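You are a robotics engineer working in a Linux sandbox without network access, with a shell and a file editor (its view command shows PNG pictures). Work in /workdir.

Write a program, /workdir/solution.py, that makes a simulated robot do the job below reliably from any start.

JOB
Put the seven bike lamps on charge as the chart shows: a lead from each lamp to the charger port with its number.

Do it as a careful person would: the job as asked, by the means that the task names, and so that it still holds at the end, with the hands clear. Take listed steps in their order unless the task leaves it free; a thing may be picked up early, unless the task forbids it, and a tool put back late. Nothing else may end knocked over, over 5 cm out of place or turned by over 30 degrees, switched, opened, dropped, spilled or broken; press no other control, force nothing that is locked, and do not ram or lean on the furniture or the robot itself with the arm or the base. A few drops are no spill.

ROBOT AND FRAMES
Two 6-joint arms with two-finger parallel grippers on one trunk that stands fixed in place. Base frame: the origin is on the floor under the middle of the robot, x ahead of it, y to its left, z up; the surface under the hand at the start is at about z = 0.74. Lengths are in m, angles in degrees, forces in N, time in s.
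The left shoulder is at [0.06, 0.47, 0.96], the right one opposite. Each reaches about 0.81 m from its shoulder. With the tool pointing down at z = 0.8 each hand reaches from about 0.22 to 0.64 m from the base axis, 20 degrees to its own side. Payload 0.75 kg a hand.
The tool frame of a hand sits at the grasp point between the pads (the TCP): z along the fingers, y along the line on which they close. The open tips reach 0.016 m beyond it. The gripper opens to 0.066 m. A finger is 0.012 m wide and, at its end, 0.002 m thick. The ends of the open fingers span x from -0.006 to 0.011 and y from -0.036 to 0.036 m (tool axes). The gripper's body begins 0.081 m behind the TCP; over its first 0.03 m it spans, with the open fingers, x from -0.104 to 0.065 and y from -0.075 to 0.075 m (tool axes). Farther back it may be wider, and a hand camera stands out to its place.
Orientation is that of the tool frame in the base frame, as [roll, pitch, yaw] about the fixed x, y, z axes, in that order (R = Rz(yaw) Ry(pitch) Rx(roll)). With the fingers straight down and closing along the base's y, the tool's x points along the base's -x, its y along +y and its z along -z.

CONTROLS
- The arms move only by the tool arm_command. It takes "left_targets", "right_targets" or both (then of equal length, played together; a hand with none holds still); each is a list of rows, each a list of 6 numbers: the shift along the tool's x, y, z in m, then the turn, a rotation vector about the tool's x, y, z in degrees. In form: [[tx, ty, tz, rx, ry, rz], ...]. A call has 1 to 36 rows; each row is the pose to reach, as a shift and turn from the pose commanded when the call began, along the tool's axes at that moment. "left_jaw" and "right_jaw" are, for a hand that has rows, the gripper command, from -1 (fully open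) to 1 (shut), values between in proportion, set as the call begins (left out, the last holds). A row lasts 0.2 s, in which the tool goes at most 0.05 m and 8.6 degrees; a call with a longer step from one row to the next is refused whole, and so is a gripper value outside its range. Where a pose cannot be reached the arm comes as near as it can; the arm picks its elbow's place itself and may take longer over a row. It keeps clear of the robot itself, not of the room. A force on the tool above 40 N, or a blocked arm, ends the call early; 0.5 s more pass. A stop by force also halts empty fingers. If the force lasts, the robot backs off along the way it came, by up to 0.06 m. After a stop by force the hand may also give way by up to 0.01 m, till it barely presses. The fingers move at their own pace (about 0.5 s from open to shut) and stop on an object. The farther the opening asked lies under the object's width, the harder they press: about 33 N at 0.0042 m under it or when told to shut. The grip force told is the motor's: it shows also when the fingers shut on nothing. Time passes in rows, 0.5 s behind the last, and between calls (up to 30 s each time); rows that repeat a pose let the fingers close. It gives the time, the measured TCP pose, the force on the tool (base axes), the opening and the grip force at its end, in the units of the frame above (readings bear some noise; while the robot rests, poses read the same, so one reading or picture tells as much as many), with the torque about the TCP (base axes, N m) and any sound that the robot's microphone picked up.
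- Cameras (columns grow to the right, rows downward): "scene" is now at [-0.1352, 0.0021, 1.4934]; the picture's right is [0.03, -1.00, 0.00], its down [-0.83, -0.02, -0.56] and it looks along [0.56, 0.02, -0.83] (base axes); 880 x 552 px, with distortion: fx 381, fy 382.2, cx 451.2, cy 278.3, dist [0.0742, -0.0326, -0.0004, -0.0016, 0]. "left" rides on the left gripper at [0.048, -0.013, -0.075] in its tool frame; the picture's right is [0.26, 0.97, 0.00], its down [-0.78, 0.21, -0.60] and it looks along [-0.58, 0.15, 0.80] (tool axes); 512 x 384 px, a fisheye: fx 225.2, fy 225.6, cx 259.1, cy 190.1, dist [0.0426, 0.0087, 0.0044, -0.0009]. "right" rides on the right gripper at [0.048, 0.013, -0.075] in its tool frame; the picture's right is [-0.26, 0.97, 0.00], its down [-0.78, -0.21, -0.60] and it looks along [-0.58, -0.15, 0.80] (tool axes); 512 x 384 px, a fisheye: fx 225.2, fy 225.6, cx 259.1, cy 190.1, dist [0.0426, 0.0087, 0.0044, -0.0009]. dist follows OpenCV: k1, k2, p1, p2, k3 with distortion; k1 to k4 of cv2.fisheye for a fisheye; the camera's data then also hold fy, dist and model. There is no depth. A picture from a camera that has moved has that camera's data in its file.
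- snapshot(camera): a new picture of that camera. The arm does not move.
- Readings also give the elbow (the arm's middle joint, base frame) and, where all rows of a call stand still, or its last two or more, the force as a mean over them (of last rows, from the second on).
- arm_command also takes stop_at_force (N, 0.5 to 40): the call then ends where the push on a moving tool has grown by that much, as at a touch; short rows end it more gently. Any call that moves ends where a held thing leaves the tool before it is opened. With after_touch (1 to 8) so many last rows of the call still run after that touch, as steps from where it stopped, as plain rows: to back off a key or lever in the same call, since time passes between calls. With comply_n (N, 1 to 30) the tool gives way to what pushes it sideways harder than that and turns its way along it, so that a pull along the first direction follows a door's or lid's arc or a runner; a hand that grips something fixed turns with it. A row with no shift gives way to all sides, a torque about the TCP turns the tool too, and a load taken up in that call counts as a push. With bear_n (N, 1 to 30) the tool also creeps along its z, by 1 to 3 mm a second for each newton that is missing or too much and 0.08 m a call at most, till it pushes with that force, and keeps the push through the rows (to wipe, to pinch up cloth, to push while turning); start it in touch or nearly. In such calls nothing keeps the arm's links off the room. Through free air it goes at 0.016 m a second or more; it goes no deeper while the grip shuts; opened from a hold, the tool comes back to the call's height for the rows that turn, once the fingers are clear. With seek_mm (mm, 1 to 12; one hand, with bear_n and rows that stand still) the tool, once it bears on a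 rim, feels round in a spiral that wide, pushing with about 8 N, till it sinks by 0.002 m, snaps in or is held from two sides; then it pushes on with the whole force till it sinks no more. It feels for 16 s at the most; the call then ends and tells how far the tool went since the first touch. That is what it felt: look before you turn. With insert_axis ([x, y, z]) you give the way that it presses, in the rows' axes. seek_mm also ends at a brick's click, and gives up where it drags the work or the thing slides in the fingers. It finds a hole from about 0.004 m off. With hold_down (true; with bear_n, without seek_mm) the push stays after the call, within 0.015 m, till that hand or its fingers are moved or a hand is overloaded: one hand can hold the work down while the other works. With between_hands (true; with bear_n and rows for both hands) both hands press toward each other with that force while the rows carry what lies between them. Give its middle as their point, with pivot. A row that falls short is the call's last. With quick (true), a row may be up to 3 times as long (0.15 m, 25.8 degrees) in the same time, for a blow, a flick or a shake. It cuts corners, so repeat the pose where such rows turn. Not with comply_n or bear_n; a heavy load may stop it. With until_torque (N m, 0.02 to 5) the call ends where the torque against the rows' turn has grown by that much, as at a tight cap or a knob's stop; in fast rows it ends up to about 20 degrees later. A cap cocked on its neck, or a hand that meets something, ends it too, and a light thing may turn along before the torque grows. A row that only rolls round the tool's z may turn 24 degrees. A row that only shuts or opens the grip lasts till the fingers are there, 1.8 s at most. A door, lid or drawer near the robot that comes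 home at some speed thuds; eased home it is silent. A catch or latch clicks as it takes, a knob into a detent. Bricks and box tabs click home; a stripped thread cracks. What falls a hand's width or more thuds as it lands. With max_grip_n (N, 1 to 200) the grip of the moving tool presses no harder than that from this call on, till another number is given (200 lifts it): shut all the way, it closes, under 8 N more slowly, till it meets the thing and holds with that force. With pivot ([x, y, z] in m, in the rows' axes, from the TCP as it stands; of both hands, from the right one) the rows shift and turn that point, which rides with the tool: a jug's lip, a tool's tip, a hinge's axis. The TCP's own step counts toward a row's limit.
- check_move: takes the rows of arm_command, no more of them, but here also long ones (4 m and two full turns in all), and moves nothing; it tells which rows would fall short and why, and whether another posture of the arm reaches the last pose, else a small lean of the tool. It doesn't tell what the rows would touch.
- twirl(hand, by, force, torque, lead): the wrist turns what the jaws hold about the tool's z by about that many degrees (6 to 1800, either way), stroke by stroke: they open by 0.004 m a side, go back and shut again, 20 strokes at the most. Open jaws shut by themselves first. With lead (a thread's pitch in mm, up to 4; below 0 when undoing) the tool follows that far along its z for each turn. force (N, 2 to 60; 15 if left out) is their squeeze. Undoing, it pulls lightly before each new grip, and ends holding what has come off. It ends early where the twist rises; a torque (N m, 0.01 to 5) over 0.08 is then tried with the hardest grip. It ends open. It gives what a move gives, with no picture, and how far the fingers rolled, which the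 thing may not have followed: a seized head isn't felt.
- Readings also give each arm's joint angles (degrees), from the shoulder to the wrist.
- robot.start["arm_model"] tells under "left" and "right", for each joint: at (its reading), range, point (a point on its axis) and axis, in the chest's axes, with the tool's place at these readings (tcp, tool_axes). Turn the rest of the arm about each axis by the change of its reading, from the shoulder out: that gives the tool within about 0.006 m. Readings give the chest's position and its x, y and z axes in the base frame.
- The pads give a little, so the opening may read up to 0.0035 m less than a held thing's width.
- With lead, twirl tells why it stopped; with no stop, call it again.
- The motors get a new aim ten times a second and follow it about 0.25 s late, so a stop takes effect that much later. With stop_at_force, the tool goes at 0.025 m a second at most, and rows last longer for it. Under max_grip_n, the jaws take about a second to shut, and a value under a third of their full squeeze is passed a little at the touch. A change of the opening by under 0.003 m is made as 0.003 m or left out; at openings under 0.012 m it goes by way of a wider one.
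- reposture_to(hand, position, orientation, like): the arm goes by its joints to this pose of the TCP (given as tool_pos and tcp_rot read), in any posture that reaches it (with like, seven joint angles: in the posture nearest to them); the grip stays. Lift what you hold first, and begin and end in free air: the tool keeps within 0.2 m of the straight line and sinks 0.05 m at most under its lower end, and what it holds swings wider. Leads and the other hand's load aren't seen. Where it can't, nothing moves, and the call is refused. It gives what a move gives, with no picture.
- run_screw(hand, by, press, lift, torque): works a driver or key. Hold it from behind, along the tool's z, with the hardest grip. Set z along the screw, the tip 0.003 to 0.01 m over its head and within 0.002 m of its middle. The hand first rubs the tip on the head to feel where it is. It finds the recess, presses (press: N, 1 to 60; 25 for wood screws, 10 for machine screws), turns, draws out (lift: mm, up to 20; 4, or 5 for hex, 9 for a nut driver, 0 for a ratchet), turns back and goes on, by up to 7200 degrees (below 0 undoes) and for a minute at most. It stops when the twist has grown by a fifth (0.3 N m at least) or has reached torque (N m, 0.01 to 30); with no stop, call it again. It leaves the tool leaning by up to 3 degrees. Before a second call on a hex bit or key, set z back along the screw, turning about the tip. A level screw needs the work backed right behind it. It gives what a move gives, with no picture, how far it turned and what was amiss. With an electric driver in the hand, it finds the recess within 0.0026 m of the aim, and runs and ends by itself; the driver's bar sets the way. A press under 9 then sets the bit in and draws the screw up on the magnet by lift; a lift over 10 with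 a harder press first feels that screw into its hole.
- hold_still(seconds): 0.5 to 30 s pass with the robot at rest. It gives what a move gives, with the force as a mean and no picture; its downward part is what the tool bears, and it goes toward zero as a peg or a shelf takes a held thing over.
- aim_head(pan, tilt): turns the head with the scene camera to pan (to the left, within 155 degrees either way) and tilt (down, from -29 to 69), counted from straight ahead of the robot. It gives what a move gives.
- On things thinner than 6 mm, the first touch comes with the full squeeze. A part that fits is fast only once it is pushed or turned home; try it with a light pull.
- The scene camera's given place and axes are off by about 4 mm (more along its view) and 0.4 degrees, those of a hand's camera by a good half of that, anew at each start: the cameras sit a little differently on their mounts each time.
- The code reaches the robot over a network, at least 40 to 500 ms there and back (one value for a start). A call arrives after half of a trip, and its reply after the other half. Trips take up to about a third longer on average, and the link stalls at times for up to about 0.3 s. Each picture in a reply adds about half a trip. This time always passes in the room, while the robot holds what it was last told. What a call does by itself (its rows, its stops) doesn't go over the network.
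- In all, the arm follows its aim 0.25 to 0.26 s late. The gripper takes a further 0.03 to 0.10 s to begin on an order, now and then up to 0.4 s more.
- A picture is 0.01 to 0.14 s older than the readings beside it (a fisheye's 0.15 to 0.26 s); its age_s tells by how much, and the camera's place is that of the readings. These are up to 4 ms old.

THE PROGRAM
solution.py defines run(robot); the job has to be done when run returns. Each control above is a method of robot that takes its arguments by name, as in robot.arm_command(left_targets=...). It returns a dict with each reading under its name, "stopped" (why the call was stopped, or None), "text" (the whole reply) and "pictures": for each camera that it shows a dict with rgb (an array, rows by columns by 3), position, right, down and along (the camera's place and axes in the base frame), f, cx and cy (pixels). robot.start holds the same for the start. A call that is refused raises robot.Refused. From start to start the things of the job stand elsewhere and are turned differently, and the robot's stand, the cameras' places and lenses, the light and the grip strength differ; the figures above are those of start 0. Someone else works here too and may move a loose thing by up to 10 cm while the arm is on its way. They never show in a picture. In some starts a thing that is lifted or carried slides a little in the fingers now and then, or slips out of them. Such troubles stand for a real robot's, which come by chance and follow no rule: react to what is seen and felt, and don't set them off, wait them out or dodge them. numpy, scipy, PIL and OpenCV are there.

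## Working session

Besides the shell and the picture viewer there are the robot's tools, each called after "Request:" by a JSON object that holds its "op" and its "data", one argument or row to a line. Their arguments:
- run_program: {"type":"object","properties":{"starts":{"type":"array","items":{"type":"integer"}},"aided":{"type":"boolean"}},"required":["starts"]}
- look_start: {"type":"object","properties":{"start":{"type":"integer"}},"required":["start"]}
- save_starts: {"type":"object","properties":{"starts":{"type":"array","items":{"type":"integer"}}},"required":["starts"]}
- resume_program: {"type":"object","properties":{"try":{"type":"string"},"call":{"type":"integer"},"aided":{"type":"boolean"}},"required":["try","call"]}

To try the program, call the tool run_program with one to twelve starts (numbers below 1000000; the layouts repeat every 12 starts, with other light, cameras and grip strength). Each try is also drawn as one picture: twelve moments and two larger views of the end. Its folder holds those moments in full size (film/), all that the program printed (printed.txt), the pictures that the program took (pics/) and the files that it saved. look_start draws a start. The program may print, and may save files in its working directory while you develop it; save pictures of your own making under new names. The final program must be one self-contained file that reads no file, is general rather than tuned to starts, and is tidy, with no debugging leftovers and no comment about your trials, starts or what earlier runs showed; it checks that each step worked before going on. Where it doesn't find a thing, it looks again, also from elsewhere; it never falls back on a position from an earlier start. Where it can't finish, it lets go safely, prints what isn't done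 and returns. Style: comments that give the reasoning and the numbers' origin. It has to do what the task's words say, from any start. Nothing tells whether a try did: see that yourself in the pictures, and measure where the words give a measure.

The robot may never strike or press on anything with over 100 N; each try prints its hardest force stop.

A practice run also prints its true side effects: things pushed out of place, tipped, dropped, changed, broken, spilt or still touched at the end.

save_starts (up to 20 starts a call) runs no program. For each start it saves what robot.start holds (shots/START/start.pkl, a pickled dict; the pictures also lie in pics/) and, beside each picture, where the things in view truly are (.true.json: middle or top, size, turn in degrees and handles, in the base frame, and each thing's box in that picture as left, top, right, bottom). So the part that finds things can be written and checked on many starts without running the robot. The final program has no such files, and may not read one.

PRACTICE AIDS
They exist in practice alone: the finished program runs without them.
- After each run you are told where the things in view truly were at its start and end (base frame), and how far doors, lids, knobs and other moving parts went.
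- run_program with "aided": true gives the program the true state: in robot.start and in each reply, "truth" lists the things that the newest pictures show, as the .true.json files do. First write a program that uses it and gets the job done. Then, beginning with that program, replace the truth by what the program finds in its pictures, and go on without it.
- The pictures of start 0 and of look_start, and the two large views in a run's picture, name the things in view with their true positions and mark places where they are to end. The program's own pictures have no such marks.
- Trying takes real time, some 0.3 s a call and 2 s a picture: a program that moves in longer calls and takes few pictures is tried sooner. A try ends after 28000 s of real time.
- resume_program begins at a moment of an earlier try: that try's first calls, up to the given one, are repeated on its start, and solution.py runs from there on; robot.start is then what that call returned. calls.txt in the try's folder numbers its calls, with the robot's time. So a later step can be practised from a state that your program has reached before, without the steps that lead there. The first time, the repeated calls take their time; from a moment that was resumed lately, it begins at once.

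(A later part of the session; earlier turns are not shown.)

```bash
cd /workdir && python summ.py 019
```

```text
start78 vvvvvvvvvv  ; room v shWw g16.8 lay v shS g11.9 lay  ; 99 R8: v g10.5 odddd!  ; 142 Bw0: v g16.8 oddd!  ; 182 R10: v g10.5 odddd!  ; 225 Bw2: v g16.8 odd!  ; 262 Bw1: v g16.8 od!  ; 298 R7: v g10.5 oddd!  ; 341 Bw3: v shBw g16.8 lay | v shBw g16.8 lay | v g18.9 lay | v g18.5 lay | v g18.9 lay | v g18.5 lay | v g16.8 o k o k lay | v g18.9 lay PUT OFF a black wide plug would not go in  ; 581 R9: v shR g10.1 lay | v g10.5 oddd!  ; 649 Ww6: v g16.8 odd!  ; 689 S12: v g11.9 od K!  ; 742 S11: v g7.7 lay TIP | v g7.7 lay TIP | v g8.0 lay TIP | v g8.0 lay TIP | PUT OFF a small flat plug would not go in  ; 838 Ww5: v g8.8 lay TIP | v g8.8 lay TIP | v g8.8 lay TIP | vv g8.8 lay TIP | PUT OFF a white wide plug would not go in  ; 931 S13: v shS g11.9 lay | v g11.9 o K!  ; 1010 Ww4: vv shWw g2.1 lay | v g16.8 odd! CHECK  ; room vvvvvvvvvvvvvvvvvvvvvv PUT OFF a white wide plug was not found again  ; 1176 Bw3: v g16.8 oddd!  ; 1223 Ww5: vvvvvvvvvvvvvvvvvvvvvv PUT OFF a white wide plug was not found again  ; 1305 S11: END 12 sim 1307 real 7230
start79 vvvvvv  ; room v shWw g16.6 lay v shS g11.8 lay  ; room v shBw g16.6 lay  ; 104 R8: vv g10.4 K!  ; 141 Bw0: v g16.6 od!  ; 175 R10: v g10.4 K!  ; 213 Bw2: v g17.0 o K!  ; 267 Bw1: v g17.0 odd!  ; 307 R7: v g10.4 k dddd!  ; 368 Bw3: v shBw g17.0 lay | v g17.0 odd!  ; 431 R9: v shR g10.4 lay | v g10.4 K!  ; 501 S11: v shS g11.8 lay | v shS g11.8 lay | v g11.8 od!  ; 601 Ww5: v shWw PUT OFF a white wide plug lies out of reach  ; 603 Ww6: v g16.6 od!  ; 640 S12: v g11.8 od!  ; 676 S13: v shS g11.8 lay | v g11.8 od!  ; 742 Ww4: vvvv shWw g1.9 lay | v g16.6 odd! CHECK DOUBTFUL black wide 0  ; 842 Ww5: v g17.0 lay | vvvv shWw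 g18.1 lay pop | CHECK DOUBTFUL black wide 2 v g16.6 od!  ; 968 Bw2: vv shBw g16.6 lay | v g17.0 od! CHECK DOUBTFUL black wide 0 END 14 sim 1063 real 6097
start80 vvvvvv  ; room v shWw g17.0 lay v shS g11.8 lay  ; room v shR g10.2 lay  ; 111 R8: v g10.6 odddd!  ; 159 Bw0: v shBw g1.0 | vvvv shBw g1.3 | vvvv shBw g1.3 | vvvv shBw g1.3 | vvvvvvvvvvvvvvvvvvvvvv PUT OFF a black wide plug was not found again  ; 311 Bw1: vvvv shBw g16.6 lay | v g17.9 lay | vvvv g18.9 lay | v g9.0 lay TIP | v g9.0 lay TIP | v g9.0 lay TIP | v shBw PUT OFF a black wide plug lies out of reach  ; 462 R7: v g10.6 od!  ; 501 R10: v g10.6 od!  ; 539 Bw2: v g16.6 od!  ; 576 Bw3: v shBw g16.6 lay | v g17.0 od!  ; 643 R9: v shR g10.6 lay | v g10.2 oddddd!  ; 727 S11: v g11.8 oddd!  ; 772 Ww5: v g16.6 odd!  ; 812 Ww6: v shWw g1.6 lay | v g16.6 od!  ; 870 S12: v g11.8 od!  ; 908 S13: v shS g11.8 lay | v g7.7 lay TIP | v g7.7 lay TIP | v g7.7 lay TIP | v shS g7.7 lay TIP | PUT OFF a small flat plug would not go in  ; 1045 Ww4: v shWw g17.0 lay | v g18.9 lay | v g18.9 lay | v g19.2 lay | v g18.9 lay | v g19.2 lay | v shWw g9.3 lay TIP | v shWw g0.0 PUT OFF a white wide plug would not go in CHECK  ; 1277 Bw1: vvvv g3.5 lay | v g17.9 lay | END 10 sim 1341 real 7365
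start81 vvvvvv  ; room v shWw g17.0 lay vv shS g12.0 lay  ; 76 R8: v g10.5 K!  ; 120 Bw0: v g16.8 od!  ; 153 R10: v g10.5 K!  ; 184 Bw2: v g16.8 od!  ; 215 Bw3: v shBw g17.0 lay | v g16.8 od!  ; 271 R9: v shR g10.5 lay | v g10.5 K!  ; 336 Bw1: v g16.8 od!  ; 368 R7: v g10.5 K!  ; 404 S11: v g11.8 odd K!  ; 462 Ww5: v g17.0 od!  ; 494 Ww6: v g16.8 oddd!  ; 529 S12: v g11.8 od!  ; 560 S13: v shS g12.0 lay | v shS g11.8 lay | v g12.0 o K!  ; 664 Ww4: v shWw g2.2 lay | v g17.0 oddd! CHECK DOUBTFUL black wide 0 END 14 sim 747 real 4346
start82 vvvvvvvvvvv  ; room v shWw g16.8 lay v shS g11.7 lay  ; 103 R8: v g10.5 oddddd!  ; 150 Bw0: v g16.8 od!  ; 185 R10: v g10.5 odddd!  ; 228 Bw2: v g16.8 od!  ; 264 Bw1: v g16.8 od!  ; 301 R7: v g10.1 oddddd!  ; 350 Bw3: v shBw g16.8 lay | v g16.8 odd!  ; 413 R9: v shR g10.5 lay | v g10.5 od!  ; 481 S11: v g12.1 od!  ; 518 Ww5: v g16.8 od!  ; 551 Ww6: v g16.8 odd!  ; 589 S12: v g11.7 odd!  ; 629 S13: v shS g12.1 lay | v shS g12.1 lay | v g11.7 odddddd!  ; 740 Ww4: v shWw g3.9 lay | v g16.8 odd! CHECK DOUBTFUL black wide 0 END 14 sim 831 real 4458
start83 vvvvvv  ; room v shWw g16.8 lay v shS g11.9 lay  ; 98 Bw2: v g16.8 odd!  ; 141 R10: v g10.6 K!  ; 179 R9: v g10.6 K!  ; 218 Bw3: v shBw g0.0 | v g16.9 odd!  ; 282 Bw0: v g16.8 od!  ; 324 R8: v g10.6 K!  ; 364 Bw1: v shBw g16.8 lay | v g16.9 od!  ; 437 R7: v shR g10.4 lay | v g10.6 k odddddd k dddddd odddddd lay | v g10.3 K!  ; 704 S11: v shS g0.0 | v shS g11.8 lay | v g11.8 odd!  ; 798 Ww5: v g16.8 od!  ; 844 Ww6: v g16.8 od!  ; 885 S12: v shS g11.8 lay | v shS g2.4 lay | v g11.8 od!  ; 974 S13: v shS g11.9 lay | v shS g11.9 lay | v g11.8 od!  ; 1083 Ww4: v shWw g3.8 lay | v g16.8 o K! CHECK DOUBTFUL black wide 0 END 14 sim 1211 real 7135
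start84 vvvvvv  ; room v shWw g16.7 lay v shS g11.8 lay  ; 75 Bw2: v g16.7 od!  ; 106 R10: v g10.6 odddd!  ; 146 R9: v g10.6 odddd!  ; 185 Bw3: v g16.7 odd!  ; 220 Bw0: vv shBw g16.7 lay | vvvv g16.7 odd!  ; 281 R8: v g10.3 o k o k lay | v shR g10.3 lay | v g10.3 oddd!  ; 450 Bw1: v shBw g16.7 lay | v g10.6 | vv g16.7 od!  ; 521 R7: v shR g10.3 lay | v g10.3 od!  ; 579 S11: v g11.8 odd!  ; 614 Ww5: v g16.7 odd!  ; 647 Ww6: v g16.7 odd!  ; 681 S12: v g11.8 oddddd!  ; 722 S13: v shS g11.8 lay | v g8.0 lay TIP | v g8.0 lay TIP | v g8.0 lay TIP | v g8.0 lay TIP | PUT OFF a small flat plug would not go in  ; 836 Ww4: v shWw g17.1 lay | v shWw g16.0 lay | v g8.7 lay TIP | v g8.7 lay TIP | v g8.7 lay TIP | v g8.7 lay TIP | PUT OFF a white wide plug would not go in CHECK DOUBTFUL black wide 1 DOUBTFUL black wide 0  ; 995 S13: END 12 sim 998 real 7220
start85 vvvvvv  ; room v shWw g16.8 lay vv shS g12.0 lay  ; 96 R8: v g10.4 K!  ; 140 Bw0: v g16.8 od!  ; room v shWw g16.8 lay v shS g12.0 lay  ; 226 R10: v g10.4 K!  ; 266 Bw2: v g16.8 odd!  ; 311 Bw1: v g16.8 odd!  ; 357 R7: v g10.4 K!  ; 395 Bw3: v shBw g16.8 lay | v g16.8 od!  ; 466 R9: v shR g10.4 lay | v shR g10.4 lay | v g10.4 K!  ; 583 S11: v g12.0 odddd!  ; 635 Ww5: v g16.8 od!  ; 675 Ww6: v g16.8 odd!  ; 718 S12: v g12.0 od!  ; 761 S13: v shS g12.0 lay | v shS g12.0 lay | v g12.0 od!  ; 872 Ww4: v shWw g4.0 lay | v g0.0 | v g16.8 odddddd rg d! CHECK DOUBTFUL black wide 0 END 14 sim 1018 real 5299
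start86 vvvvvv  ; room v shWw g16.8 lay v shS g11.8 lay  ; 95 R8: v g10.4 oddddd!  ; 146 Bw0: v g16.8 odd!  ; 188 R10: v g10.4 oddd!  ; 234 Bw2: v g16.8 od!  ; 273 Bw3: v shBw g16.8 lay | v g16.8 od!  ; 340 R9: v shR g10.4 lay | v g10.4 oddddd!  ; 421 Bw1: v g16.8 od!  ; 461 R7: v shR g10.6 lay | v shR g10.6 lay | v g10.4 odddddd!  ; 566 S11: v g12.0 od!  ; 607 Ww5: v shWw g16.8 lay | v shWw g16.8 lay | v g8.8 lay TIP | v shWw SHORT g17.0 lay | v shWw g17.4 lay | vv g17.0 o k dddddd rg d!  ; 847 S12: v g12.0 odd!  ; 893 Ww6: v g16.8 o k dddddd odddddd k lay | v g16.8 od!  ; 1085 S13: v shS g12.0 lay | v g12.0 oddd! rg dddddd  ; 1191 Ww4: END 13 sim 1194 real 7379
start87 Traceback (most recent call last): END 0 sim 28 real 141
start88 vvvvvv  ; room v shWw g16.8 lay v shS g11.7 lay  ; 75 R8: vvvv g10.5 odd!  ; 120 Bw0: vvvv g16.8 odd!  ; 163 R10: v g10.5 od!  ; 194 Bw2: v g16.8 odd!  ; 228 Bw1: v g16.8 odd!  ; 265 R7: v g10.1 od!  ; 298 Bw3: v shBw g16.8 lay | v g16.8 odd!  ; 357 R9: v shR g10.5 lay | v g10.5 oddddd!  ; 425 S11: v g11.7 od!  ; 458 Ww5: v g16.8 odd!  ; 491 Ww6: v shWw g1.6 lay | v g16.8 od!  ; 539 S12: v g12.1 odddd!  ; 578 S13: v shS g11.7 lay | v shS g14.4 lay | v g14.4 lay | v g14.4 lay | v shS g12.1 lay | v g13.3 lay | v g8.2 lay TIP | v g8.2 lay TIP PUT OFF a small flat plug would not go in  ; 747 Ww4: v shWw g9.0 lay TIP | v shWw g16.8 lay | v shWw g16.8 lay | v g16.8 odd! CHECK DOUBTFUL black wide 0  ; 875 S13: v shS g9.0 lay | v shS g9.4 lay pop thud | CHECK DOUBTFUL black wide 2 DOUBTFUL black wide 0 v g7.8 lay TIP | thud v g7.8 lay TIP | v g7.8 lay TIP | v shS g7.8 lay TIP | PUT OFF a small flat plug would not go in  ; 1037 Bw2: v g16.8 od! CHECK DOUBTFUL black wide 0  ; 1090 S13: END 13 sim 1093 real 7449
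start89 vvvvvv  ; room v shWw g16.7 lay vv shS g11.9 lay  ; room vvvv shS g11.9 lay v shWw g16.9 lay  ; 161 Bw2: v g16.9 od!  ; 201 R10: v g10.4 k oddddd!  ; 277 Bw0: v g16.7 odd!  ; 321 R8: v g10.4 K!  ; 367 R9: v g10.4 K!  ; 408 Bw3: vv shBw g16.7 lay | v g16.7 odd!  ; room v shS nohover vv shS PUT OFF a small flat plug lies out of reach  ; 502 Bw1: v shBw g16.7 lay | thud v g16.7 od!  ; 574 R7: v shR g10.4 lay | v g10.4 K!  ; 650 Ww6: v g16.9 odd!  ; 695 S12: v g11.9 od!  ; 737 S11: vvvvvvvvvvvv shS nohover | vv shS PUT OFF a small flat plug lies out of reach  ; 797 Ww5: v shWw g1.8 lay | v shWw PUT OFF a white wide plug lies out of reach  ; 823 S11: vvvv shS g11.9 lay | v shS g11.9 lay | v g11.9 odd!  ; 947 Ww5: v shWw g1.6 lay | v g16.9 odd! CHECK DOUBTFUL black wide 0  ; 1045 S13: v shS nohover | vvvvv shS g0.0 | vvvv shS nohover | vvvvvvv shS nohover | vvvvv shS nohover | vvvvvvvvv shS nohover | vvv shS nohover | vvvvvvvvvvvv shS nohover PUT OFF a small flat plug would not go in  ; 1254 Ww4: v shWw PUT OFF a white wide plug lies out of reach CHECK DOUBTFUL black wide 2 rg dddddd DOUBTFUL black wide 0  ; 1317 S13: vvvvvvvv shS nohover | vv shS nohover | vv shS PUT OFF a small flat plug lies out of reach  ; 1371 Ww4: v shWw PUT OFF a white wide plug lies out of reach CHECK DOUBTFUL black wide 0  ; 1404 S13: v shS g0.0 | END 12 sim 1425 real 7275
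```

```bash
cd /workdir && wc -l src/*.py
```

```text
  129 src/1_geometry.py
   90 src/2_outlines.py
   90 src/3_station.py
  195 src/4_plugs.py
  112 src/5_model.py
  135 src/6_hand.py
   71 src/7_track.py
  728 src/8_job.py
 1550 total
```

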